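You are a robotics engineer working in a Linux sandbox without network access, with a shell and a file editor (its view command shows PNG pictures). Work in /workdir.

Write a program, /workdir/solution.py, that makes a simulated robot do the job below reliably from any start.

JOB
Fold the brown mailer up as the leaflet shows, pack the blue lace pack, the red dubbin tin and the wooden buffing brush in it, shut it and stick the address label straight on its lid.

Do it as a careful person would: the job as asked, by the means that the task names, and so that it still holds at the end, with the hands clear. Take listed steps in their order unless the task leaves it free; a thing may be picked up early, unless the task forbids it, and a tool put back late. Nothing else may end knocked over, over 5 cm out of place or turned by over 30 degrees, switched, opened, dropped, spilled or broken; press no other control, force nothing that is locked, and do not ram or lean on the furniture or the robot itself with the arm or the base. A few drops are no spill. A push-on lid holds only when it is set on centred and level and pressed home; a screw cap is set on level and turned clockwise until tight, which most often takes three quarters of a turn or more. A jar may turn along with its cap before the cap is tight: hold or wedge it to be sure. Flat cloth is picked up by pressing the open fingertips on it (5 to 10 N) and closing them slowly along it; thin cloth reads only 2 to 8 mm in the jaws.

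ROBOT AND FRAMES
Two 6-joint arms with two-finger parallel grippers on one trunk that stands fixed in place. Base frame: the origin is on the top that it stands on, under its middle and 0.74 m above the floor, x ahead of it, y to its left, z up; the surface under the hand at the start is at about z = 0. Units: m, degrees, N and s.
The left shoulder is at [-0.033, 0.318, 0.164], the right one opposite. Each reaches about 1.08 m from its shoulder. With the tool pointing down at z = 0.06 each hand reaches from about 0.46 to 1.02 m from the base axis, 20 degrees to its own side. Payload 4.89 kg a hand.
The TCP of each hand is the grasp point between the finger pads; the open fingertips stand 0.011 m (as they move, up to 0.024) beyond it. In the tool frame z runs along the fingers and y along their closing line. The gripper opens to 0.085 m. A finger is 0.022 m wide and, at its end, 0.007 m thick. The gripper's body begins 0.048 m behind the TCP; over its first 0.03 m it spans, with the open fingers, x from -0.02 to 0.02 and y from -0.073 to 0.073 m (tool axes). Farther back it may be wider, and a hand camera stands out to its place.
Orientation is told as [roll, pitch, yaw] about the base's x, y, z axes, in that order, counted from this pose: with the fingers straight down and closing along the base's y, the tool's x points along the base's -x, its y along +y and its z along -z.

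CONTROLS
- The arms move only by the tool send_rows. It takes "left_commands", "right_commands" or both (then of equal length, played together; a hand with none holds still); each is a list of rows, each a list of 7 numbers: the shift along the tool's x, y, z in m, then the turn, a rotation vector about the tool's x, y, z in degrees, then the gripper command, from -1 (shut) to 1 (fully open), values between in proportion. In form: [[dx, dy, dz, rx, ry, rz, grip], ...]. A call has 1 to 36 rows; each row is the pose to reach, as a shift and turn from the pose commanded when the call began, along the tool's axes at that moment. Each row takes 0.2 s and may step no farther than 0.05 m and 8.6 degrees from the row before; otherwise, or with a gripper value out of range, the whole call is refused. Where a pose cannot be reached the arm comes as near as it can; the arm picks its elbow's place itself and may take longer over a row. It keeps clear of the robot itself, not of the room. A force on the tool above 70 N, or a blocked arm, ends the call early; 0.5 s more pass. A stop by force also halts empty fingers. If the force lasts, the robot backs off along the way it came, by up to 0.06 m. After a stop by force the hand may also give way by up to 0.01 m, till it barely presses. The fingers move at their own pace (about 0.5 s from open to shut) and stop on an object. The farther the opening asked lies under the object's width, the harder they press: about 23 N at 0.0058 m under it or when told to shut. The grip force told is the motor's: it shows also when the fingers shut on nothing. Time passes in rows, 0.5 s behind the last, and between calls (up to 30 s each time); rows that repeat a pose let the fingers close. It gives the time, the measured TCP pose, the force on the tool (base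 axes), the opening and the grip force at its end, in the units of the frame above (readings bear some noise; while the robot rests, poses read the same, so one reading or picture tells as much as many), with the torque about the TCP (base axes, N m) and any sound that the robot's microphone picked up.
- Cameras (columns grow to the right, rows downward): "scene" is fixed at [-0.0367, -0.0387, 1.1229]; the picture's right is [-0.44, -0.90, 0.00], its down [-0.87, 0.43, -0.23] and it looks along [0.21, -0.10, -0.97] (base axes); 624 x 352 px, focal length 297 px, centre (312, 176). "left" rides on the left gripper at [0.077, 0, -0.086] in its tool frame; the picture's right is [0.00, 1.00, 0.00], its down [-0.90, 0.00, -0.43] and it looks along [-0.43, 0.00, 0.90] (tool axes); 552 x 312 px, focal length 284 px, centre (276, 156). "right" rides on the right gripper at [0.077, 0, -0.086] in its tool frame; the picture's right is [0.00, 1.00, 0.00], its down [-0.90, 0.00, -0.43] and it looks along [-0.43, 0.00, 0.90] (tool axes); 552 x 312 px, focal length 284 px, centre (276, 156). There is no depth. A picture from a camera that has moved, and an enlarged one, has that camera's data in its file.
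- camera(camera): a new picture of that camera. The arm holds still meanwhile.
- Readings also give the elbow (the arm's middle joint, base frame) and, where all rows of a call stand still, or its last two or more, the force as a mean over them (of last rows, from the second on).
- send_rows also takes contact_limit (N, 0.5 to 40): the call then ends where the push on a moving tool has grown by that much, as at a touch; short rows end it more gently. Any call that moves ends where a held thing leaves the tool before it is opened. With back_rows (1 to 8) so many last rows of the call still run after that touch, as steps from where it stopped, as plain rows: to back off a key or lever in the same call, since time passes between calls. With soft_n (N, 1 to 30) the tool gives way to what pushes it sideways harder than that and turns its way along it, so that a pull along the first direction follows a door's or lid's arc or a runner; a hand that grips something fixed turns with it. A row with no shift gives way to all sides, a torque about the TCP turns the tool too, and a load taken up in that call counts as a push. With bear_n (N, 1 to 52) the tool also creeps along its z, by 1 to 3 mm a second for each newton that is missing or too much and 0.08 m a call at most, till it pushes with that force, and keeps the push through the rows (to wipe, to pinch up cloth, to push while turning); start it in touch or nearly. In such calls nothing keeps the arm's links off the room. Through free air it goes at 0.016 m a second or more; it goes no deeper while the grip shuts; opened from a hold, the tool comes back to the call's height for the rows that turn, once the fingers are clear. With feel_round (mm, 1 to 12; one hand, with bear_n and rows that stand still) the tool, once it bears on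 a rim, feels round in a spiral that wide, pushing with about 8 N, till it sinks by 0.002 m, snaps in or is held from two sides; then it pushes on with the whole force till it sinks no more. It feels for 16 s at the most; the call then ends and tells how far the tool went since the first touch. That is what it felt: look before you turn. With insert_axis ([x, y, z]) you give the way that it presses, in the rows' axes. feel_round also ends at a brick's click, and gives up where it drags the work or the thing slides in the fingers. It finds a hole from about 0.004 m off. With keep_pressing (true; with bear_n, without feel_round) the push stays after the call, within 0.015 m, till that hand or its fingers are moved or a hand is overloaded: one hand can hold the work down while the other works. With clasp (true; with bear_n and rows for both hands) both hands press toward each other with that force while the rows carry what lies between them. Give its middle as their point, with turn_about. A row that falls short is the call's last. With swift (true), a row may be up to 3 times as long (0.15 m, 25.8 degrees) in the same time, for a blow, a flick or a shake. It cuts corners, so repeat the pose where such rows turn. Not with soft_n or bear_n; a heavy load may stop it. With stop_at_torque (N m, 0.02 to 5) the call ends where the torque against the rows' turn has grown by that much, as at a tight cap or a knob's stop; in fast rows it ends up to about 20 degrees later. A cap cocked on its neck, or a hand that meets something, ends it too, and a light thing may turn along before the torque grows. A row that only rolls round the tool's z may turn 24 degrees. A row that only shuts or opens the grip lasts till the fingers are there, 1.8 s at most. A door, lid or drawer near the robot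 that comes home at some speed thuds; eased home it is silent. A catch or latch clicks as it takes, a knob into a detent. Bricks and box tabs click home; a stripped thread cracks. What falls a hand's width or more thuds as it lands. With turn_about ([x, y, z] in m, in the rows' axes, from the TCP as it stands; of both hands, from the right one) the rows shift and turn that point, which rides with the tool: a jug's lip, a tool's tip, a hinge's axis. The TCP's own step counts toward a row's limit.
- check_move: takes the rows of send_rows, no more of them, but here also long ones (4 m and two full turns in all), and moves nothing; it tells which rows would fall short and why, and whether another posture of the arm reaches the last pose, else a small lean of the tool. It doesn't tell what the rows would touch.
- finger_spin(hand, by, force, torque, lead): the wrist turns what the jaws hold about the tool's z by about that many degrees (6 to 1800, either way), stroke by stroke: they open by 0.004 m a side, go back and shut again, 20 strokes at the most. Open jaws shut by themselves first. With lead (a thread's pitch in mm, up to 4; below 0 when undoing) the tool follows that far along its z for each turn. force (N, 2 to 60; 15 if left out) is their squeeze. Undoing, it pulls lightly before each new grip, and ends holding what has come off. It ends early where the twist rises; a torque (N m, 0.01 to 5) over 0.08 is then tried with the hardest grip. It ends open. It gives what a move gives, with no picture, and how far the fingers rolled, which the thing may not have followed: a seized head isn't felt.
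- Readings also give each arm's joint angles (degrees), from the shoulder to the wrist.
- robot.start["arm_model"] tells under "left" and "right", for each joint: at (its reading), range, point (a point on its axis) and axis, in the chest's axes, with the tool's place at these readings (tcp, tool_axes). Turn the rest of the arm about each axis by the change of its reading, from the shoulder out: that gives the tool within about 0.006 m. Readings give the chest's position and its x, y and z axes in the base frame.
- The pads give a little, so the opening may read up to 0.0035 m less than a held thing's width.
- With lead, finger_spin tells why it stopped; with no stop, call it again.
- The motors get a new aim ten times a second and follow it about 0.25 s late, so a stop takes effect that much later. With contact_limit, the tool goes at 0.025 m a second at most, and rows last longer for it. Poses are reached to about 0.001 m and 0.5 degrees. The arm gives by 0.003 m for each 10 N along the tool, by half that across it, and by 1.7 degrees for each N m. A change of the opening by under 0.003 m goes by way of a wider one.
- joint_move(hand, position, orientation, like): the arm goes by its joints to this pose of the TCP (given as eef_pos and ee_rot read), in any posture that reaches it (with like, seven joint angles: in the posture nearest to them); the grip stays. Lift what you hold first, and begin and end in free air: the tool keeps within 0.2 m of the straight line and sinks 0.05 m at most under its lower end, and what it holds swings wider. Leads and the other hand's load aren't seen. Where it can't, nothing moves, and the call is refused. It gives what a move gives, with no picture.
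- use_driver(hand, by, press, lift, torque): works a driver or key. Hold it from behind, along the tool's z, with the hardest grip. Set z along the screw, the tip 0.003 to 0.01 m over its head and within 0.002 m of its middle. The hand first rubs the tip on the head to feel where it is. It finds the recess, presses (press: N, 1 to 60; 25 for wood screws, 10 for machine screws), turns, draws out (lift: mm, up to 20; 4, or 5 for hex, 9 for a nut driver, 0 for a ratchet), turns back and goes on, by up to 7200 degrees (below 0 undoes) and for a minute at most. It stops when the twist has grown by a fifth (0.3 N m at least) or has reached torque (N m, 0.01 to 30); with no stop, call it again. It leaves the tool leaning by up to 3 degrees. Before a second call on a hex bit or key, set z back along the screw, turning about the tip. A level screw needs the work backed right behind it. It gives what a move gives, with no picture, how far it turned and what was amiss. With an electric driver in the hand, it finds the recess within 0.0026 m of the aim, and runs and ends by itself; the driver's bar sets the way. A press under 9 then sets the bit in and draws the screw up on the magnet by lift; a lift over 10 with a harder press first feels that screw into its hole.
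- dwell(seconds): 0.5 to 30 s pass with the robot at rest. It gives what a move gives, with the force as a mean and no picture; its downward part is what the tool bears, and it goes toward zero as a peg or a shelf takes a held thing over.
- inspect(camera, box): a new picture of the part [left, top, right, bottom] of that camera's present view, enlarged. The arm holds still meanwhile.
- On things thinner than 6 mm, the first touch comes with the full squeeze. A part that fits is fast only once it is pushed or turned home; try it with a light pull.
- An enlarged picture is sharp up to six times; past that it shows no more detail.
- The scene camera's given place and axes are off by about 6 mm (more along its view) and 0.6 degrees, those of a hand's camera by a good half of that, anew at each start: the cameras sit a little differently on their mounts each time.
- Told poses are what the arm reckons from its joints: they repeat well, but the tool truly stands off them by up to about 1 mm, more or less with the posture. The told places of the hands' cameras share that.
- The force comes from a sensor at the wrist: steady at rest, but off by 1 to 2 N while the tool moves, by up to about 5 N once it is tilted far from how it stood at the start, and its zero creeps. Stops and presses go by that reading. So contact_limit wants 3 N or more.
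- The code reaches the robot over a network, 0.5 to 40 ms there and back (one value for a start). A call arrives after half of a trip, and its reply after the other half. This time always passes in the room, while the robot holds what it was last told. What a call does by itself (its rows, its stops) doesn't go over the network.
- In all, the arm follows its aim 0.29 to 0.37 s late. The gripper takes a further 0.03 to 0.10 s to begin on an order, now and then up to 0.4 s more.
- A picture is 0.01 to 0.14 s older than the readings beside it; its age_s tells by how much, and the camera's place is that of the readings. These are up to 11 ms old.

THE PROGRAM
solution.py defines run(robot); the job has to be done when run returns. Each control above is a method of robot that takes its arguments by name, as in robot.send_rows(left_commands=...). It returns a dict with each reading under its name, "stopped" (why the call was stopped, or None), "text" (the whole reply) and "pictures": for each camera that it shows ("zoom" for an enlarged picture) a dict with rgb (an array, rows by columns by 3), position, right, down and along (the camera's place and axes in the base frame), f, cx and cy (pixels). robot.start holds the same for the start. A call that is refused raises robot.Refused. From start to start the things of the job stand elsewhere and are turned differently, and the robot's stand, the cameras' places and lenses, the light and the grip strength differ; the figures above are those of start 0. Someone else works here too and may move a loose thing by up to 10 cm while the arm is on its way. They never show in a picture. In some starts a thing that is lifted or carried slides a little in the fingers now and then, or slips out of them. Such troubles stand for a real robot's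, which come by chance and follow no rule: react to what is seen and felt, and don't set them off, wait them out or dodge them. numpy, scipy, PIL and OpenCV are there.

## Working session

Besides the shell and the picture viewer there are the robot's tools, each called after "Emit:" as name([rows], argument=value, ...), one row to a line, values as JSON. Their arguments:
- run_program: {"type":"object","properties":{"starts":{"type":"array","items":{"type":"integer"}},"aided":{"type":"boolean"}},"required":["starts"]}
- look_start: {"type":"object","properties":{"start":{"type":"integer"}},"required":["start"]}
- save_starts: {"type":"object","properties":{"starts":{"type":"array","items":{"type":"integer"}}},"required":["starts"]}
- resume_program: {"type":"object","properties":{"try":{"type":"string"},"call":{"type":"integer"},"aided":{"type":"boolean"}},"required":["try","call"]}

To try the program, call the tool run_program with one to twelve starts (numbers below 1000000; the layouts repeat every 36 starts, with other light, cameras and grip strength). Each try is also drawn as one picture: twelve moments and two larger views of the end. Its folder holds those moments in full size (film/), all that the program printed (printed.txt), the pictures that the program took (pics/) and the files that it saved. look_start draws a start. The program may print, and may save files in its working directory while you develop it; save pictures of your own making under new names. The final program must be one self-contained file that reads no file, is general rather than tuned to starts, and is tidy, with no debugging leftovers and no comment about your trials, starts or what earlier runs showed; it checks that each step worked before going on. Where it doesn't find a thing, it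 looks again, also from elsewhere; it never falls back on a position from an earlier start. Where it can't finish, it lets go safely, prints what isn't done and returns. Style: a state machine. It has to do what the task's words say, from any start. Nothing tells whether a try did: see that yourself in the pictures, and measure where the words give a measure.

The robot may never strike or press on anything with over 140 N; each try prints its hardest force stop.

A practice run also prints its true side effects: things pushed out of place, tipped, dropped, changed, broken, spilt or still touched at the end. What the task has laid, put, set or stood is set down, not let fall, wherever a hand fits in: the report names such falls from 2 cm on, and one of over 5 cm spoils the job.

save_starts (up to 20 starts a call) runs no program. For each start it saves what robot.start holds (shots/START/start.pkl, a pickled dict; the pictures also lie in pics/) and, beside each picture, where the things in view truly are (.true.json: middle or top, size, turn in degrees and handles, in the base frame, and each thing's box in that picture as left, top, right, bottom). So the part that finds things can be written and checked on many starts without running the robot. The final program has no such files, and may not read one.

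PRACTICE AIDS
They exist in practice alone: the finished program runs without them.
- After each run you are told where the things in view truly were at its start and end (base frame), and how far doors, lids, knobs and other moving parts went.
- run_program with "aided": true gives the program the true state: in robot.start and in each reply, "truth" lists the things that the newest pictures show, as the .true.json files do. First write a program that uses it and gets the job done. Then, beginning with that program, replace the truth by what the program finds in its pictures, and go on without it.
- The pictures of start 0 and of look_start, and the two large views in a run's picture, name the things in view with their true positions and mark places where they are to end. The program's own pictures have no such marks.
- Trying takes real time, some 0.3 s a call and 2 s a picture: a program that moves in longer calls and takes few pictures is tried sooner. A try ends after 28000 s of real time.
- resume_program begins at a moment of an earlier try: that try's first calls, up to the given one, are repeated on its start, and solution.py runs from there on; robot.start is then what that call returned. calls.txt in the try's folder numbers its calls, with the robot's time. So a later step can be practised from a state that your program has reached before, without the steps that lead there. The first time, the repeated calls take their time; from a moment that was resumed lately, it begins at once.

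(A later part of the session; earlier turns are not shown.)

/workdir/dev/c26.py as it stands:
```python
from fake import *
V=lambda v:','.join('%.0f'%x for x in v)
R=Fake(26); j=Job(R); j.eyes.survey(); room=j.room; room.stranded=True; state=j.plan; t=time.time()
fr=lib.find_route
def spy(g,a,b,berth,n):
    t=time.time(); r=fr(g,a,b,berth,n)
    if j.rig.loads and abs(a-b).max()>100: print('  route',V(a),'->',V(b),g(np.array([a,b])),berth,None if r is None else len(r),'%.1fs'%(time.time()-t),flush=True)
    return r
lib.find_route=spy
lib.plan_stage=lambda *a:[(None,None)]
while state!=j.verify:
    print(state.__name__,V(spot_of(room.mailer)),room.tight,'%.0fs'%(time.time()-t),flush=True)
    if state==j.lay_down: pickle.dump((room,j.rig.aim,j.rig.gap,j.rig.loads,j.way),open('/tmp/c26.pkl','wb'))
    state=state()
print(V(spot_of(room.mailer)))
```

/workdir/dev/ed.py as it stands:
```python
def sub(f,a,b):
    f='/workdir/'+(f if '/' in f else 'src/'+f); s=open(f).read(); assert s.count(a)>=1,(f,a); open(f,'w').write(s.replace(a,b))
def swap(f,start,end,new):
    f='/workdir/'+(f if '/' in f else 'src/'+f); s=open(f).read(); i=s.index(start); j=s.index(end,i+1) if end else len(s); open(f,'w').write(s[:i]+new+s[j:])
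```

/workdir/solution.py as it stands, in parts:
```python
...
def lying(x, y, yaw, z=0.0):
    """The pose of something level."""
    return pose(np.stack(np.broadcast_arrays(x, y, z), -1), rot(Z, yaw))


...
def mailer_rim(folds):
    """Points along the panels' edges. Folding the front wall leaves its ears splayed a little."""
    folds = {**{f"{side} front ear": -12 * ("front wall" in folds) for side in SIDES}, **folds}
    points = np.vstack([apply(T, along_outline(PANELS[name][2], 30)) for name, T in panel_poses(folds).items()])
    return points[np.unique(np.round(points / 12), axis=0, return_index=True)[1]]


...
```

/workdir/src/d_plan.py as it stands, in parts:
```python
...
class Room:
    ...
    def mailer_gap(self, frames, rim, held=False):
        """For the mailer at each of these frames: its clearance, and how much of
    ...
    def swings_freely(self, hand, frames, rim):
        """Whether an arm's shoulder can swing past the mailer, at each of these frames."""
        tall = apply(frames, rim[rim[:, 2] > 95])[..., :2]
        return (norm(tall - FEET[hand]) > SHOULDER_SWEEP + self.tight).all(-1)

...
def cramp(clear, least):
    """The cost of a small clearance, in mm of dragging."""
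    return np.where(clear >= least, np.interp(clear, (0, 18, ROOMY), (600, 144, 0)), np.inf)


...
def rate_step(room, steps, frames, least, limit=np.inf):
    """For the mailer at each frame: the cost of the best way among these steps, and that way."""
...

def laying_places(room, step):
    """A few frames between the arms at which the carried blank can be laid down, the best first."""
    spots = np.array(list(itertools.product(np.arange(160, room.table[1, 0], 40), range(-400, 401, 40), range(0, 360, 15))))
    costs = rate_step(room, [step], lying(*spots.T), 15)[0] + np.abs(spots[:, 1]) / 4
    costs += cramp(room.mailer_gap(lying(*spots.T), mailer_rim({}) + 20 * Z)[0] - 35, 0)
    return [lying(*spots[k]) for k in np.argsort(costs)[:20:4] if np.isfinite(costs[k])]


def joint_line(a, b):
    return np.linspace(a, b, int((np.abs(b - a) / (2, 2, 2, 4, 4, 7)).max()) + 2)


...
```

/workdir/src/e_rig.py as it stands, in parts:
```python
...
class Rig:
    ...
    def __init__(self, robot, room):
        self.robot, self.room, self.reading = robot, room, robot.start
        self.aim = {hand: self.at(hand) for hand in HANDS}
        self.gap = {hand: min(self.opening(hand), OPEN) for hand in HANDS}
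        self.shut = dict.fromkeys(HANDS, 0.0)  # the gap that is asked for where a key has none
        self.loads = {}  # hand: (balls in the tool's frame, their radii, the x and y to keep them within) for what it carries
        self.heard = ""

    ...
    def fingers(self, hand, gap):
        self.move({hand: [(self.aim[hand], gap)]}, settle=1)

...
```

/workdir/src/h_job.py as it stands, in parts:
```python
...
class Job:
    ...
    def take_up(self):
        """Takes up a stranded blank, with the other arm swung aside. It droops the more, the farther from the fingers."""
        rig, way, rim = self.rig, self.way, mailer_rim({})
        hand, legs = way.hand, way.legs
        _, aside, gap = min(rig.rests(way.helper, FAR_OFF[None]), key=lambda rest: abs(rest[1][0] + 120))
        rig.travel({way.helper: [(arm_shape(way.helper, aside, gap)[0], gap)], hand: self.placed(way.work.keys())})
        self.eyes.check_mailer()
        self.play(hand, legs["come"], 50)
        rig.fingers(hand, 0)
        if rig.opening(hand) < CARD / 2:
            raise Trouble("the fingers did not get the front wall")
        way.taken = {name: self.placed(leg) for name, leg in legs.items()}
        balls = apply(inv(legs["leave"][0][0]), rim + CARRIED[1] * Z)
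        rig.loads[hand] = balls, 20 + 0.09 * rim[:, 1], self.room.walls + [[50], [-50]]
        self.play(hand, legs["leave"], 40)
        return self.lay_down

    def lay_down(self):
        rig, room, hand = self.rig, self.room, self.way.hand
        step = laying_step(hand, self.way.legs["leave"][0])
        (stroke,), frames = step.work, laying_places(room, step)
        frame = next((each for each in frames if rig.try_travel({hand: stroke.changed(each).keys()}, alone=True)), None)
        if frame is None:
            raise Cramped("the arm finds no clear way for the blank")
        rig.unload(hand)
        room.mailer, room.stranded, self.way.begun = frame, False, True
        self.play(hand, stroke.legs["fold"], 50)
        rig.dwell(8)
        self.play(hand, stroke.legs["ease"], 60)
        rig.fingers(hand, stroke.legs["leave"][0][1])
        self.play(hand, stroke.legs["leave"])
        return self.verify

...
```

```bash
cd /workdir/dev; python - <<'E'
from ed import *
swap('d_plan.py','def laying_places','def joint_line','''def laying_places(room, step, helper):
    """A few frames between the arms at which the carried blank can be laid down, the best first."""
    spots = itertools.product(np.arange(160, room.table[1, 0], 40), range(-400, 401, 40), range(0, 360, 15))
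    frames, rim = lying(*np.transpose(list(spots))), mailer_rim({})
    frames = frames[room.swings_freely(helper, frames, rim + 140 * Z)]
    costs = rate_step(room, [step], frames, 15)[0] + np.abs(frames[:, 1, 3]) / 4
    costs += cramp(room.mailer_gap(frames, rim + 20 * Z)[0] - 35, -15)
    return [frames[k] for k in np.argsort(costs)[:20:4] if np.isfinite(costs[k])]


''')
sub('h_job.py','laying_places(room, step)','laying_places(room, step, self.way.helper)')
sub('h_job.py','key=lambda rest: abs(rest[1][0] + 120))','key=lambda rest: rest[1][0])')
sub('h_job.py','''    def lay_down(self):
''','''    def lay_down(self):
        """Carries the blank to between the arms, and folds its front wall in setting it down."""
''')
sub('h_job.py','''"""Takes up a stranded blank, with the other arm swung aside. It droops the more, the farther from the fingers."""''','''"""Takes up a stranded blank, with the other arm swung aside. Its far edge is given room to droop."""''')
sub('e_rig.py',"# hand: (balls in the tool's frame, their radii, the x and y to keep them within) for what it carries","# hand: (balls in the tool's frame, their radii, bounds for their x and y) for what it carries")
E
./build.sh; OMP_NUM_THREADS=1 timeout 60 python c26.py | tail -3; awk 'length>125{print FILENAME": "FNR": "length}' ../src/*.py; cp ../solution.py sol_v3.py; cp -r ../src /tmp/src_v3
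```

```text
lay_down -57,-700,-80 6.0 10s
  route -151,47,88,50,94,-88 -> -4,23,120,53,161,-90 [-3.2 -4.7] 22 109 4.7s
400,40,0
```

Emit:
run_program(starts=[276,277,278,279,280,281,282,283,284,285,286,287])

```text
start 276: the program ran to its end; ended at 924 s after 490 calls; force stops 0; side effects: none; picture: runs/103_start276/film.png
truly, at the start (base frame, m): brown mailer middle [0.303, -0.341, 0.002], turned 96.0 degrees; blue lace pack middle [0.099, -0.828, 0.018], turned 4.0 degrees; brown mailer inside top [0.299, -0.341, 0.003], turned 96.0 degrees; red dubbin tin middle [0.091, -0.738, 0.018], turned 0.0 degrees; wooden buffing brush middle [0.073, -0.65, 0.019], turned 11.0 degrees; address label middle [0.109, 0.101, 0.075], turned -101.0 degrees; brown mailer right inner wall middle [0.28, -0.117, 0.002], turned to 0.0 degrees (shut 90.0, open 0.0); brown mailer right wall top middle [0.284, -0.158, 0.002], turned to 0.0 degrees (shut 90.0, open 0.0); brown mailer left inner wall middle [0.325, -0.565, 0.002], turned to 0.0 degrees (shut 90.0, open 0.0); brown mailer right front ear middle [0.386, -0.205, 0.002], turned to -0.0 degrees (shut 90.0, open 0.0); goods board middle [0.086, -0.739, 0.005], turned 8.0 degrees; brown mailer right outer wall middle [0.288, -0.2, 0.002], turned to -0.0 degrees (shut 90.0, open 0.0); brown mailer left wall top middle [0.321, -0.524, 0.002], turned to 0.0 degrees (shut 90.0, open 0.0); mailer leaflet middle [0.581, -0.268, 0.133], turned -87.0 degrees; label feeder middle [0.145, 0.094, 0.038], turned -101.0 degrees; brown mailer left outer wall middle [0.317, -0.482, 0.002], turned to -0.0 degrees (shut 90.0, open 0.0)
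truly, at the end (base frame, m): address label middle [0.403, 0.263, 0.078], turned 43.0 degrees; brown mailer lid middle [0.393, 0.25, 0.076], turned to 91.3 degrees (shut 90.0, open 0.0); brown mailer right wall top middle [0.466, 0.319, 0.079], turned to 86.0 degrees (shut 90.0, open 0.0); brown mailer left wall top middle [0.32, 0.182, 0.079], turned to 88.9 degrees (shut 90.0, open 0.0); brown mailer back wall middle [0.353, 0.293, 0.04], turned to 91.0 degrees (shut 90.0, open 0.0); brown mailer right lid wing middle [0.459, 0.314, 0.047], turned to 90.4 degrees (shut 90.0, open 0.0); brown mailer tuck flap middle [0.432, 0.209, 0.039], turned to 88.4 degrees (shut 90.0, open 0.0); brown mailer front wall middle [0.434, 0.207, 0.04], turned to 89.3 degrees (shut 90.0, open 0.0); brown mailer right inner wall middle [0.463, 0.316, 0.041], turned to 93.5 degrees (shut 90.0, open 0.0); brown mailer right outer wall middle [0.469, 0.321, 0.04], turned to 89.7 degrees (shut 90.0, open 0.0); brown mailer left lid wing middle [0.324, 0.189, 0.047], turned to 89.8 degrees (shut 90.0, open 0.0); brown mailer left inner wall middle [0.323, 0.184, 0.041], turned to 90.6 degrees (shut 90.0, open 0.0); brown mailer left outer wall middle [0.317, 0.179, 0.04], turned to 89.7 degrees (shut 90.0, open 0.0); mailer leaflet middle [0.581, -0.268, 0.133], turned -87.0 degrees; label feeder middle [0.144, 0.094, 0.038], turned -100.0 degrees
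truly, parts that move: brown mailer right inner wall turns from 90 (shut) to 0 (open) degrees: 0 at the start, 0 to 109.6 on the way, 93.5 at the end; brown mailer right wall top turns from 90 (shut) to 0 (open) degrees: 0 at the start, -0.7 to 98.1 on the way, 86 at the end; brown mailer left inner wall turns from 90 (shut) to 0 (open) degrees: 0 at the start, 0 to 100.9 on the way, 90.6 at the end; brown mailer right front ear turns from 90 (shut) to 0 (open) degrees: -0 at the start, -28 to 90 on the way, 89.5 at the end; brown mailer right outer wall turns from 90 (shut) to 0 (open) degrees: -0 at the start, -0 to 90.3 on the way, 89.7 at the end; brown mailer left wall top turns from 90 (shut) to 0 (open) degrees: 0 at the start, 0 to 97.2 on the way, 88.9 at the end; brown mailer left outer wall turns from 90 (shut) to 0 (open) degrees: -0 at the start, -0 to 90.3 on the way, 89.7 at the end; brown mailer right lid wing turns from 90 (shut) to 0 (open) degrees: 0 at the start, 0 to 156.8 on the way, 90.4 at the end
The parcel is packed, shut and labelled.

start 277: the program ran to its end; ended at 1321 s after 643 calls; force stops 0; side effects: none; picture: runs/103_start277/film.png
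truly, at the start (base frame, m): brown mailer middle [0.075, -0.234, 0.002], turned -29.0 degrees; blue lace pack middle [0.322, -0.768, 0.018], turned 46.0 degrees; brown mailer inside top [0.076, -0.23, 0.003], turned -29.0 degrees; red dubbin tin middle [0.256, -0.706, 0.018], turned 42.0 degrees; wooden buffing brush middle [0.183, -0.653, 0.019], turned 53.0 degrees; address label middle [0.08, 0.139, 0.075], turned -72.0 degrees; mailer leaflet middle [0.507, -0.257, 0.133], turned -90.0 degrees; brown mailer right lid wing middle [0.274, -0.124, 0.002], turned to 0.0 degrees (shut 90.0, open 0.0); brown mailer tuck flap middle [0.213, 0.016, 0.002], turned to -0.0 degrees (shut 90.0, open 0.0); goods board middle [0.252, -0.71, 0.005], turned 50.0 degrees; brown mailer lid middle [0.169, -0.065, 0.002], turned to -0.0 degrees (shut 90.0, open 0.0); brown mailer right back ear middle [0.232, -0.211, 0.002], turned to 0.0 degrees (shut 90.0, open 0.0); label feeder middle [0.116, 0.15, 0.038], turned -72.0 degrees; brown mailer back wall middle [0.122, -0.148, 0.002], turned to -0.0 degrees (shut 90.0, open 0.0); brown mailer right inner wall middle [0.271, -0.343, 0.002], turned to 0.0 degrees (shut 90.0, open 0.0)
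truly, at the end (base frame, m): address label middle [0.384, 0.081, 0.078], turned -144.0 degrees; brown mailer lid middle [0.395, 0.093, 0.076], turned to 91.9 degrees (shut 90.0, open 0.0); brown mailer right wall top middle [0.313, 0.035, 0.079], turned to 87.1 degrees (shut 90.0, open 0.0); brown mailer left wall top middle [0.475, 0.153, 0.079], turned to 86.2 degrees (shut 90.0, open 0.0); brown mailer right lid wing middle [0.321, 0.037, 0.047], turned to 89.4 degrees (shut 90.0, open 0.0); brown mailer back wall middle [0.429, 0.046, 0.04], turned to 90.4 degrees (shut 90.0, open 0.0); brown mailer tuck flap middle [0.361, 0.139, 0.039], turned to 87.7 degrees (shut 90.0, open 0.0); brown mailer front wall middle [0.359, 0.142, 0.04], turned to 89.2 degrees (shut 90.0, open 0.0); brown mailer right inner wall middle [0.316, 0.037, 0.041], turned to 92.3 degrees (shut 90.0, open 0.0); brown mailer right outer wall middle [0.31, 0.033, 0.04], turned to 89.7 degrees (shut 90.0, open 0.0); brown mailer left lid wing middle [0.47, 0.146, 0.047], turned to 89.3 degrees (shut 90.0, open 0.0); brown mailer left inner wall middle [0.472, 0.15, 0.041], turned to 93.2 degrees (shut 90.0, open 0.0); brown mailer left outer wall middle [0.478, 0.155, 0.04], turned to 89.7 degrees (shut 90.0, open 0.0); label feeder middle [0.115, 0.15, 0.038], turned -72.0 degrees; mailer leaflet middle [0.507, -0.257, 0.133], turned -90.0 degrees
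truly, parts that move: brown mailer right lid wing turns from 90 (shut) to 0 (open) degrees: 0 at the start, 0 to 155.1 on the way, 89.4 at the end; brown mailer tuck flap turns from 90 (shut) to 0 (open) degrees: -0 at the start, -0.1 to 118.4 on the way, 87.7 at the end; brown mailer lid turns from 90 (shut) to 0 (open) degrees: -0 at the start, -2.4 to 91.9 on the way, 91.9 at the end; brown mailer right back ear turns from 90 (shut) to 0 (open) degrees: 0 at the start, -34.2 to 89.6 on the way, 89.5 at the end; brown mailer back wall turns from 90 (shut) to 0 (open) degrees: -0 at the start, -0 to 149.6 on the way, 90.4 at the end; brown mailer right inner wall turns from 90 (shut) to 0 (open) degrees: 0 at the start, 0 to 104.9 on the way, 92.3 at the end; brown mailer left lid wing turns from 90 (shut) to 0 (open) degrees: 0 at the start, -0.1 to 155.1 on the way, 89.3 at the end; brown mailer left back ear turns from 90 (shut) to 0 (open) degrees: 0 at the start, -34.2 to 90 on the way, 89.5 at the end
verify: the step 'front wall' did not work
The parcel is packed, shut and labelled.

start 278: the program ran to its end; ended at 974 s after 391 calls; force stops 0; side effects: none; picture: runs/103_start278/film.png
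truly, at the start (base frame, m): brown mailer middle [0.053, -0.673, 0.002], turned -96.0 degrees; blue lace pack middle [0.348, -0.928, 0.018], turned 103.0 degrees; brown mailer inside top [0.057, -0.674, 0.003], turned -96.0 degrees; red dubbin tin middle [0.26, -0.949, 0.018], turned 99.0 degrees; wooden buffing brush middle [0.175, -0.979, 0.019], turned 110.0 degrees; address label middle [0.138, -0.174, 0.075], turned -117.0 degrees; goods board middle [0.261, -0.954, 0.005], turned 107.0 degrees; brown mailer right lid wing middle [0.232, -0.815, 0.002], turned to 0.0 degrees (shut 90.0, open 0.0); brown mailer tuck flap middle [0.337, -0.705, 0.002], turned to -0.0 degrees (shut 90.0, open 0.0); brown mailer lid middle [0.246, -0.695, 0.002], turned to -0.0 degrees (shut 90.0, open 0.0); brown mailer right back ear middle [0.135, -0.81, 0.002], turned to 0.0 degrees (shut 90.0, open 0.0); brown mailer back wall middle [0.15, -0.684, 0.002], turned to -0.0 degrees (shut 90.0, open 0.0); brown mailer right wall top middle [0.033, -0.856, 0.002], turned to 0.0 degrees (shut 90.0, open 0.0); brown mailer right outer wall middle [0.037, -0.814, 0.002], turned to -0.0 degrees (shut 90.0, open 0.0); brown mailer right inner wall middle [0.028, -0.897, 0.002], turned to 0.0 degrees (shut 90.0, open 0.0); brown mailer left lid wing middle [0.259, -0.575, 0.002], turned to 0.0 degrees (shut 90.0, open 0.0)
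truly, at the end (base frame, m): brown mailer middle [0.316, 0.133, 0.002], turned -60.0 degrees; blue lace pack middle [0.348, -0.928, 0.018], turned 103.0 degrees; brown mailer inside top [0.319, 0.135, 0.003], turned -60.0 degrees; red dubbin tin middle [0.26, -0.949, 0.018], turned 99.0 degrees; wooden buffing brush middle [0.175, -0.979, 0.019], turned 110.0 degrees; address label middle [0.138, -0.174, 0.075], turned -117.0 degrees; brown mailer right wall top middle [0.408, -0.027, 0.002], turned to -0.6 degrees (shut 90.0, open 0.0); brown mailer right inner wall middle [0.428, -0.062, 0.002], turned to 0.6 degrees (shut 90.0, open 0.0); brown mailer right outer wall middle [0.387, 0.01, 0.002], turned to 0.0 degrees (shut 90.0, open 0.0); brown mailer right front ear middle [0.322, -0.009, 0.038], turned to -0.7 degrees (shut 90.0, open 0.0); brown mailer right back ear middle [0.462, 0.071, 0.002], turned to 1.0 degrees (shut 90.0, open 0.0); brown mailer right lid wing middle [0.543, 0.124, 0.002], turned to 1.2 degrees (shut 90.0, open 0.0); brown mailer front wall middle [0.259, 0.1, 0.039], turned to 80.6 degrees (shut 90.0, open 0.0); brown mailer back wall middle [0.401, 0.181, 0.002], turned to -0.0 degrees (shut 90.0, open 0.0); brown mailer lid middle [0.484, 0.229, 0.002], turned to 0.1 degrees (shut 90.0, open 0.0); brown mailer left front ear middle [0.196, 0.21, 0.038], turned to -0.9 degrees (shut 90.0, open 0.0)
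truly, parts that move: brown mailer right lid wing turns from 90 (shut) to 0 (open) degrees: 0 at the start, 0 to 1.2 on the way, 1.2 at the end; brown mailer tuck flap turns from 90 (shut) to 0 (open) degrees: -0 at the start, -0.1 to 1.1 on the way, 0.6 at the end; brown mailer lid turns from 90 (shut) to 0 (open) degrees: -0 at the start, -0.1 to 1.6 on the way, 0.1 at the end; brown mailer right back ear turns from 90 (shut) to 0 (open) degrees: 0 at the start, 0 to 1 on the way, 1 at the end; brown mailer back wall turns from 90 (shut) to 0 (open) degrees: -0 at the start, -0.9 to 2.1 on the way, -0 at the end; brown mailer right wall top turns from 90 (shut) to 0 (open) degrees: 0 at the start, -0.8 to 1 on the way, -0.6 at the end; brown mailer right outer wall turns from 90 (shut) to 0 (open) degrees: -0 at the start, -0.2 to 2.4 on the way, 0 at the end; brown mailer right inner wall turns from 90 (shut) to 0 (open) degrees: 0 at the start, 0 to 1.1 on the way, 0.6 at the end
verify: the step 'lift lid' did not work
verify: the step 'lift lid' did not work
verify: the step 'lift lid' did not work
verify: the step 'lift lid' did not work
verify: the step 'lift lid' did not work
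verify: the step 'lift lid' did not work
verify: the step 'lift lid' did not work
verify: the step 'lift lid' did not work
Not done: fold up the left side; fold up the right side; pack the lace pack; pack the dubbin tin; pack the buffing brush; shut the mailer; stick the label on; press the label down

start 279: the program ran to its end; ended at 1059 s after 526 calls; force stops 0; side effects: none; picture: runs/103_start279/film.png
truly, at the start (base frame, m): brown mailer middle [0.266, -0.34, 0.002], turned 131.0 degrees; blue lace pack middle [0.336, -0.682, 0.018], turned 90.0 degrees; brown mailer inside top [0.263, -0.342, 0.003], turned 131.0 degrees; red dubbin tin middle [0.246, -0.683, 0.018], turned 86.0 degrees; wooden buffing brush middle [0.156, -0.695, 0.019], turned 97.0 degrees; address label middle [0.074, 0.103, 0.075], turned -86.0 degrees; mailer leaflet middle [0.593, -0.295, 0.133], turned -95.0 degrees; goods board middle [0.246, -0.688, 0.005], turned 94.0 degrees; brown mailer right front ear middle [0.256, -0.181, 0.002], turned to -0.0 degrees (shut 90.0, open 0.0); brown mailer front wall middle [0.339, -0.276, 0.002], turned to 0.0 degrees (shut 90.0, open 0.0); brown mailer left front ear middle [0.422, -0.372, 0.002], turned to -0.0 degrees (shut 90.0, open 0.0); brown mailer left lid wing middle [0.2, -0.558, 0.002], turned to 0.0 degrees (shut 90.0, open 0.0); brown mailer right outer wall middle [0.173, -0.233, 0.002], turned to -0.0 degrees (shut 90.0, open 0.0)
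truly, at the end (base frame, m): address label middle [0.511, 0.267, 0.078], turned -120.0 degrees; brown mailer lid middle [0.517, 0.282, 0.076], turned to 92.0 degrees (shut 90.0, open 0.0); brown mailer right wall top middle [0.466, 0.196, 0.079], turned to 86.9 degrees (shut 90.0, open 0.0); brown mailer left wall top middle [0.566, 0.37, 0.079], turned to 81.4 degrees (shut 90.0, open 0.0); brown mailer back wall middle [0.567, 0.253, 0.04], turned to 90.3 degrees (shut 90.0, open 0.0); brown mailer right lid wing middle [0.472, 0.202, 0.047], turned to 89.3 degrees (shut 90.0, open 0.0); brown mailer tuck flap middle [0.468, 0.311, 0.039], turned to 87.6 degrees (shut 90.0, open 0.0); brown mailer front wall middle [0.465, 0.313, 0.04], turned to 89.3 degrees (shut 90.0, open 0.0); brown mailer right inner wall middle [0.468, 0.2, 0.041], turned to 92.5 degrees (shut 90.0, open 0.0); brown mailer left lid wing middle [0.565, 0.361, 0.047], turned to 90.2 degrees (shut 90.0, open 0.0); brown mailer right outer wall middle [0.464, 0.193, 0.04], turned to 89.7 degrees (shut 90.0, open 0.0); brown mailer left inner wall middle [0.565, 0.366, 0.042], turned to 98.0 degrees (shut 90.0, open 0.0); brown mailer left outer wall middle [0.568, 0.372, 0.04], turned to 89.7 degrees (shut 90.0, open 0.0); label feeder middle [0.111, 0.106, 0.038], turned -86.0 degrees
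truly, parts that move: brown mailer right front ear turns from 90 (shut) to 0 (open) degrees: -0 at the start, -36.6 to 90 on the way, 89.5 at the end; brown mailer front wall turns from 90 (shut) to 0 (open) degrees: 0 at the start, 0 to 149.3 on the way, 89.3 at the end; brown mailer left front ear turns from 90 (shut) to 0 (open) degrees: -0 at the start, -36.6 to 90 on the way, 89.5 at the end; brown mailer left lid wing turns from 90 (shut) to 0 (open) degrees: 0 at the start, 0 to 156.7 on the way, 90.2 at the end; brown mailer right outer wall turns from 90 (shut) to 0 (open) degrees: -0 at the start, -0 to 90.3 on the way, 89.7 at the end; brown mailer right inner wall turns from 90 (shut) to 0 (open) degrees: 0 at the start, 0 to 109.9 on the way, 92.5 at the end; brown mailer right wall top turns from 90 (shut) to 0 (open) degrees: 0 at the start, 0 to 90.5 on the way, 86.9 at the end; brown mailer right back ear turns from 90 (shut) to 0 (open) degrees: 0 at the start, -27.8 to 90 on the way, 89.5 at the end
pick: the dubbin tin is not between the fingers
verify: the step 'pack' did not work
The parcel is packed, shut and labelled.

start 280: the program ran to its end; ended at 943 s after 508 calls; force stops 0; side effects: none; picture: runs/103_start280/film.png
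truly, at the start (base frame, m): brown mailer middle [0.264, -0.175, 0.002], turned 120.0 degrees; blue lace pack middle [0.12, -0.674, 0.018], turned -79.0 degrees; brown mailer inside top [0.261, -0.177, 0.003], turned 120.0 degrees; red dubbin tin middle [0.208, -0.655, 0.018], turned -83.0 degrees; wooden buffing brush middle [0.294, -0.627, 0.019], turned -72.0 degrees; address label middle [0.105, 0.16, 0.075], turned -76.0 degrees; mailer leaflet middle [0.561, -0.169, 0.133], turned -89.0 degrees; brown mailer front wall middle [0.348, -0.126, 0.002], turned to 0.0 degrees (shut 90.0, open 0.0); brown mailer left front ear middle [0.411, -0.236, 0.002], turned to -0.0 degrees (shut 90.0, open 0.0); brown mailer right front ear middle [0.284, -0.018, 0.002], turned to -0.0 degrees (shut 90.0, open 0.0); goods board middle [0.207, -0.651, 0.005], turned -75.0 degrees; brown mailer left outer wall middle [0.336, -0.298, 0.002], turned to -0.0 degrees (shut 90.0, open 0.0); brown mailer right outer wall middle [0.193, -0.053, 0.002], turned to -0.0 degrees (shut 90.0, open 0.0); brown mailer left wall top middle [0.357, -0.334, 0.002], turned to 0.0 degrees (shut 90.0, open 0.0); brown mailer right wall top middle [0.172, -0.017, 0.002], turned to 0.0 degrees (shut 90.0, open 0.0); brown mailer left inner wall middle [0.378, -0.37, 0.002], turned to 0.0 degrees (shut 90.0, open 0.0)
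truly, at the end (base frame, m): address label middle [0.36, -0.028, 0.078], turned -95.0 degrees; brown mailer lid middle [0.357, -0.012, 0.076], turned to 91.8 degrees (shut 90.0, open 0.0); brown mailer right wall top middle [0.346, -0.112, 0.079], turned to 85.0 degrees (shut 90.0, open 0.0); brown mailer left wall top middle [0.366, 0.087, 0.079], turned to 89.2 degrees (shut 90.0, open 0.0); brown mailer right lid wing middle [0.35, -0.104, 0.047], turned to 90.0 degrees (shut 90.0, open 0.0); brown mailer back wall middle [0.414, -0.018, 0.04], turned to 90.5 degrees (shut 90.0, open 0.0); brown mailer tuck flap middle [0.3, -0.007, 0.039], turned to 87.8 degrees (shut 90.0, open 0.0); brown mailer front wall middle [0.297, -0.006, 0.04], turned to 89.3 degrees (shut 90.0, open 0.0); brown mailer right inner wall middle [0.346, -0.108, 0.041], turned to 94.4 degrees (shut 90.0, open 0.0); brown mailer right outer wall middle [0.346, -0.115, 0.04], turned to 89.7 degrees (shut 90.0, open 0.0); brown mailer left lid wing middle [0.368, 0.079, 0.047], turned to 89.3 degrees (shut 90.0, open 0.0); brown mailer left inner wall middle [0.366, 0.084, 0.041], turned to 90.3 degrees (shut 90.0, open 0.0); brown mailer left outer wall middle [0.366, 0.091, 0.04], turned to 89.7 degrees (shut 90.0, open 0.0); mailer leaflet middle [0.561, -0.169, 0.133], turned -89.0 degrees; label feeder middle [0.141, 0.169, 0.038], turned -76.0 degrees
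truly, parts that move: brown mailer front wall turns from 90 (shut) to 0 (open) degrees: 0 at the start, 0 to 149.3 on the way, 89.3 at the end; brown mailer left front ear turns from 90 (shut) to 0 (open) degrees: -0 at the start, -36.6 to 90 on the way, 89.5 at the end; brown mailer right front ear turns from 90 (shut) to 0 (open) degrees: -0 at the start, -36.6 to 90 on the way, 89.5 at the end; brown mailer left outer wall turns from 90 (shut) to 0 (open) degrees: -0 at the start, -0 to 90.3 on the way, 89.7 at the end; brown mailer right outer wall turns from 90 (shut) to 0 (open) degrees: -0 at the start, -0.2 to 90.3 on the way, 89.7 at the end; brown mailer left wall top turns from 90 (shut) to 0 (open) degrees: 0 at the start, 0 to 97.2 on the way, 89.2 at the end; brown mailer right wall top turns from 90 (shut) to 0 (open) degrees: 0 at the start, -0.8 to 98.5 on the way, 85 at the end; brown mailer left inner wall turns from 90 (shut) to 0 (open) degrees: 0 at the start, 0 to 108.7 on the way, 90.3 at the end
The parcel is packed, shut and labelled.

start 281: the program ran to its end; ended at 1101 s after 614 calls; force stops 0; side effects: none; picture: runs/103_start281/film.png
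truly, at the start (base frame, m): brown mailer middle [0.268, 0.35, 0.002], turned 112.0 degrees; blue lace pack middle [0.104, 0.72, 0.018], turned 34.0 degrees; brown mailer inside top [0.264, 0.348, 0.003], turned 112.0 degrees; red dubbin tin middle [0.052, 0.794, 0.018], turned 30.0 degrees; wooden buffing brush middle [-0.008, 0.861, 0.019], turned 41.0 degrees; address label middle [0.209, 0.026, 0.075], turned 82.0 degrees; brown mailer left inner wall middle [0.352, 0.141, 0.002], turned to 0.0 degrees (shut 90.0, open 0.0); label feeder middle [0.172, 0.031, 0.038], turned 82.0 degrees; brown mailer right inner wall middle [0.183, 0.558, 0.002], turned to 0.0 degrees (shut 90.0, open 0.0); brown mailer left wall top middle [0.337, 0.179, 0.002], turned to 0.0 degrees (shut 90.0, open 0.0); goods board middle [0.048, 0.791, 0.005], turned 38.0 degrees; brown mailer right wall top middle [0.198, 0.52, 0.002], turned to 0.0 degrees (shut 90.0, open 0.0); brown mailer right front ear middle [0.309, 0.503, 0.002], turned to -0.0 degrees (shut 90.0, open 0.0); brown mailer left outer wall middle [0.321, 0.218, 0.002], turned to -0.0 degrees (shut 90.0, open 0.0); brown mailer left back ear middle [0.226, 0.196, 0.002], turned to 0.0 degrees (shut 90.0, open 0.0); brown mailer right outer wall middle [0.214, 0.481, 0.002], turned to -0.0 degrees (shut 90.0, open 0.0)
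truly, at the end (base frame, m): address label middle [0.341, -0.118, 0.078], turned 7.0 degrees; brown mailer lid middle [0.327, -0.123, 0.076], turned to 91.3 degrees (shut 90.0, open 0.0); brown mailer right wall top middle [0.426, -0.112, 0.079], turned to 81.0 degrees (shut 90.0, open 0.0); brown mailer left wall top middle [0.227, -0.135, 0.079], turned to 86.6 degrees (shut 90.0, open 0.0); brown mailer right lid wing middle [0.418, -0.111, 0.047], turned to 89.3 degrees (shut 90.0, open 0.0); brown mailer back wall middle [0.32, -0.066, 0.04], turned to 91.0 degrees (shut 90.0, open 0.0); brown mailer tuck flap middle [0.333, -0.18, 0.039], turned to 88.4 degrees (shut 90.0, open 0.0); brown mailer front wall middle [0.334, -0.183, 0.04], turned to 89.2 degrees (shut 90.0, open 0.0); brown mailer right inner wall middle [0.423, -0.113, 0.042], turned to 98.4 degrees (shut 90.0, open 0.0); brown mailer right outer wall middle [0.43, -0.112, 0.04], turned to 89.7 degrees (shut 90.0, open 0.0); brown mailer right front ear middle [0.43, -0.145, 0.039], turned to 89.5 degrees (shut 90.0, open 0.0); brown mailer left lid wing middle [0.235, -0.132, 0.047], turned to 89.3 degrees (shut 90.0, open 0.0); brown mailer left inner wall middle [0.231, -0.135, 0.041], turned to 92.9 degrees (shut 90.0, open 0.0); brown mailer left outer wall middle [0.224, -0.136, 0.04], turned to 89.7 degrees (shut 90.0, open 0.0); label feeder middle [0.172, 0.031, 0.038], turned 82.0 degrees
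truly, parts that move: brown mailer left inner wall turns from 90 (shut) to 0 (open) degrees: 0 at the start, 0 to 109.8 on the way, 92.9 at the end; brown mailer right inner wall turns from 90 (shut) to 0 (open) degrees: 0 at the start, 0 to 121 on the way, 98.4 at the end; brown mailer left wall top turns from 90 (shut) to 0 (open) degrees: 0 at the start, 0 to 90.6 on the way, 86.6 at the end; brown mailer right wall top turns from 90 (shut) to 0 (open) degrees: 0 at the start, 0 to 83.8 on the way, 81 at the end; brown mailer right front ear turns from 90 (shut) to 0 (open) degrees: -0 at the start, -7.1 to 90 on the way, 89.5 at the end; brown mailer left outer wall turns from 90 (shut) to 0 (open) degrees: -0 at the start, -0 to 90.3 on the way, 89.7 at the end; brown mailer left back ear turns from 90 (shut) to 0 (open) degrees: 0 at the start, -27.8 to 90 on the way, 89.5 at the end; brown mailer right outer wall turns from 90 (shut) to 0 (open) degrees: -0 at the start, -0.1 to 90.3 on the way, 89.7 at the end
front_wall: the arm stopped: row 1 (row 1: the arm would meet the other arm; short by 0.014 m and 0.0 degrees)
verify: the step 'side' did not work
stow: what the hand held has slipped out
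verify: the step 'pack' did not work
pick: the dubbin tin has moved
The parcel is packed, shut and labelled.

start 282: the program ran to its end; ended at 1487 s after 730 calls; force stops 0; side effects: none; picture: runs/103_start282/film.png
truly, at the start (base frame, m): brown mailer middle [0.014, -0.224, 0.002], turned -70.0 degrees; blue lace pack middle [0.257, -0.444, 0.018], turned -104.0 degrees; brown mailer inside top [0.017, -0.222, 0.003], turned -70.0 degrees; red dubbin tin middle [0.345, -0.465, 0.018], turned -108.0 degrees; wooden buffing brush middle [0.434, -0.476, 0.019], turned -97.0 degrees; address label middle [0.09, 0.25, 0.075], turned -124.0 degrees; mailer leaflet middle [0.509, -0.123, 0.133], turned -105.0 degrees; brown mailer right lid wing middle [0.236, -0.273, 0.002], turned to 0.0 degrees (shut 90.0, open 0.0); goods board middle [0.346, -0.46, 0.005], turned -100.0 degrees; brown mailer tuck flap middle [0.283, -0.128, 0.002], turned to -0.0 degrees (shut 90.0, open 0.0); brown mailer lid middle [0.196, -0.159, 0.002], turned to -0.0 degrees (shut 90.0, open 0.0); brown mailer right back ear middle [0.147, -0.311, 0.002], turned to 0.0 degrees (shut 90.0, open 0.0); brown mailer back wall middle [0.106, -0.191, 0.002], turned to -0.0 degrees (shut 90.0, open 0.0); brown mailer left lid wing middle [0.155, -0.045, 0.002], turned to 0.0 degrees (shut 90.0, open 0.0)
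truly, at the end (base frame, m): address label middle [0.324, 0.191, 0.078], turned 56.0 degrees; brown mailer lid middle [0.317, 0.178, 0.076], turned to 91.3 degrees (shut 90.0, open 0.0); brown mailer right wall top middle [0.374, 0.261, 0.079], turned to 87.9 degrees (shut 90.0, open 0.0); brown mailer left wall top middle [0.262, 0.094, 0.079], turned to 88.3 degrees (shut 90.0, open 0.0); brown mailer right lid wing middle [0.367, 0.255, 0.047], turned to 89.7 degrees (shut 90.0, open 0.0); brown mailer back wall middle [0.269, 0.21, 0.04], turned to 91.0 degrees (shut 90.0, open 0.0); brown mailer tuck flap middle [0.364, 0.146, 0.039], turned to 88.4 degrees (shut 90.0, open 0.0); brown mailer front wall middle [0.367, 0.144, 0.04], turned to 89.3 degrees (shut 90.0, open 0.0); brown mailer right inner wall middle [0.371, 0.257, 0.041], turned to 91.5 degrees (shut 90.0, open 0.0); brown mailer right outer wall middle [0.375, 0.263, 0.04], turned to 89.7 degrees (shut 90.0, open 0.0); brown mailer left lid wing middle [0.264, 0.102, 0.047], turned to 89.3 degrees (shut 90.0, open 0.0); brown mailer left inner wall middle [0.264, 0.098, 0.041], turned to 91.2 degrees (shut 90.0, open 0.0); brown mailer left outer wall middle [0.26, 0.092, 0.04], turned to 89.7 degrees (shut 90.0, open 0.0); label feeder middle [0.12, 0.231, 0.038], turned -124.0 degrees; mailer leaflet middle [0.528, -0.126, 0.133], turned -107.0 degrees
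truly, parts that move: brown mailer right lid wing turns from 90 (shut) to 0 (open) degrees: 0 at the start, 0 to 155.5 on the way, 89.7 at the end; brown mailer tuck flap turns from 90 (shut) to 0 (open) degrees: -0 at the start, -1.5 to 114.8 on the way, 88.4 at the end; brown mailer lid turns from 90 (shut) to 0 (open) degrees: -0 at the start, -2.3 to 91.3 on the way, 91.3 at the end; brown mailer right back ear turns from 90 (shut) to 0 (open) degrees: 0 at the start, -35 to 89.5 on the way, 89.5 at the end; brown mailer back wall turns from 90 (shut) to 0 (open) degrees: -0 at the start, -0.3 to 149.8 on the way, 91 at the end; brown mailer left lid wing turns from 90 (shut) to 0 (open) degrees: 0 at the start, -1.3 to 156.7 on the way, 89.3 at the end; brown mailer left inner wall turns from 90 (shut) to 0 (open) degrees: 0 at the start, -0.6 to 109.7 on the way, 91.2 at the end; brown mailer left back ear turns from 90 (shut) to 0 (open) degrees: 0 at the start, -35 to 90 on the way, 89.5 at the end
verify: the step 'lift lid' did not work
verify: the step 'lift lid' did not work
verify: the step 'lift lid' did not work
verify: the step 'lift lid' did not work
verify: the step 'lift lid' did not work
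The parcel is packed, shut and labelled.

start 283: the program ran to its end; ended at 910 s after 515 calls; force stops 0; side effects: none; picture: runs/103_start283/film.png
truly, at the start (base frame, m): brown mailer middle [0.223, 0.353, 0.002], turned 111.0 degrees; blue lace pack middle [0.135, 0.667, 0.018], turned 15.0 degrees; brown mailer inside top [0.219, 0.352, 0.003], turned 111.0 degrees; red dubbin tin middle [0.11, 0.754, 0.018], turned 11.0 degrees; wooden buffing brush middle [0.076, 0.837, 0.019], turned 22.0 degrees; address label middle [0.215, 0.005, 0.075], turned 111.0 degrees; brown mailer left inner wall middle [0.302, 0.142, 0.002], turned to 0.0 degrees (shut 90.0, open 0.0); label feeder middle [0.181, -0.008, 0.038], turned 111.0 degrees; brown mailer left wall top middle [0.288, 0.181, 0.002], turned to 0.0 degrees (shut 90.0, open 0.0); goods board middle [0.105, 0.752, 0.005], turned 19.0 degrees; brown mailer left outer wall middle [0.273, 0.22, 0.002], turned to -0.0 degrees (shut 90.0, open 0.0); brown mailer left front ear middle [0.358, 0.268, 0.002], turned to -0.0 degrees (shut 90.0, open 0.0); brown mailer right inner wall middle [0.144, 0.564, 0.002], turned to 0.0 degrees (shut 90.0, open 0.0); brown mailer left back ear middle [0.177, 0.201, 0.002], turned to 0.0 degrees (shut 90.0, open 0.0); brown mailer right front ear middle [0.269, 0.505, 0.002], turned to -0.0 degrees (shut 90.0, open 0.0); brown mailer right wall top middle [0.159, 0.525, 0.002], turned to 0.0 degrees (shut 90.0, open 0.0)
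truly, at the end (base frame, m): address label middle [0.332, 0.245, 0.078], turned 17.0 degrees; brown mailer lid middle [0.317, 0.237, 0.076], turned to 91.3 degrees (shut 90.0, open 0.0); brown mailer right wall top middle [0.412, 0.267, 0.079], turned to 89.3 degrees (shut 90.0, open 0.0); brown mailer left wall top middle [0.221, 0.206, 0.079], turned to 90.2 degrees (shut 90.0, open 0.0); brown mailer right lid wing middle [0.404, 0.266, 0.047], turned to 89.8 degrees (shut 90.0, open 0.0); brown mailer back wall middle [0.299, 0.292, 0.04], turned to 91.0 degrees (shut 90.0, open 0.0); brown mailer tuck flap middle [0.334, 0.183, 0.039], turned to 88.4 degrees (shut 90.0, open 0.0); brown mailer front wall middle [0.335, 0.18, 0.04], turned to 89.3 degrees (shut 90.0, open 0.0); brown mailer right inner wall middle [0.409, 0.266, 0.041], turned to 90.2 degrees (shut 90.0, open 0.0); brown mailer right outer wall middle [0.415, 0.268, 0.04], turned to 89.7 degrees (shut 90.0, open 0.0); brown mailer left lid wing middle [0.228, 0.21, 0.047], turned to 89.8 degrees (shut 90.0, open 0.0); brown mailer left inner wall middle [0.225, 0.207, 0.041], turned to 89.3 degrees (shut 90.0, open 0.0); brown mailer left outer wall middle [0.218, 0.205, 0.04], turned to 89.7 degrees (shut 90.0, open 0.0); brown mailer left front ear middle [0.231, 0.175, 0.039], turned to 89.5 degrees (shut 90.0, open 0.0); label feeder middle [0.181, -0.007, 0.038], turned 111.0 degrees
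truly, parts that move: brown mailer left inner wall turns from 90 (shut) to 0 (open) degrees: 0 at the start, 0 to 109.9 on the way, 89.3 at the end; brown mailer left wall top turns from 90 (shut) to 0 (open) degrees: 0 at the start, -0.1 to 94.9 on the way, 90.2 at the end; brown mailer left outer wall turns from 90 (shut) to 0 (open) degrees: -0 at the start, -0 to 90.3 on the way, 89.7 at the end; brown mailer left front ear turns from 90 (shut) to 0 (open) degrees: -0 at the start, -35.5 to 89.6 on the way, 89.5 at the end; brown mailer right inner wall turns from 90 (shut) to 0 (open) degrees: 0 at the start, 0 to 110.6 on the way, 90.2 at the end; brown mailer left back ear turns from 90 (shut) to 0 (open) degrees: 0 at the start, -30 to 89.7 on the way, 89.5 at the end; brown mailer right front ear turns from 90 (shut) to 0 (open) degrees: -0 at the start, -35.5 to 90 on the way, 89.5 at the end; brown mailer right wall top turns from 90 (shut) to 0 (open) degrees: 0 at the start, 0 to 92.4 on the way, 89.3 at the end
peel: the feeder has moved
The parcel is packed, shut and labelled.

start 284: the program ran to its end; ended at 878 s after 501 calls; force stops 0; side effects: none; picture: runs/103_start284/film.png
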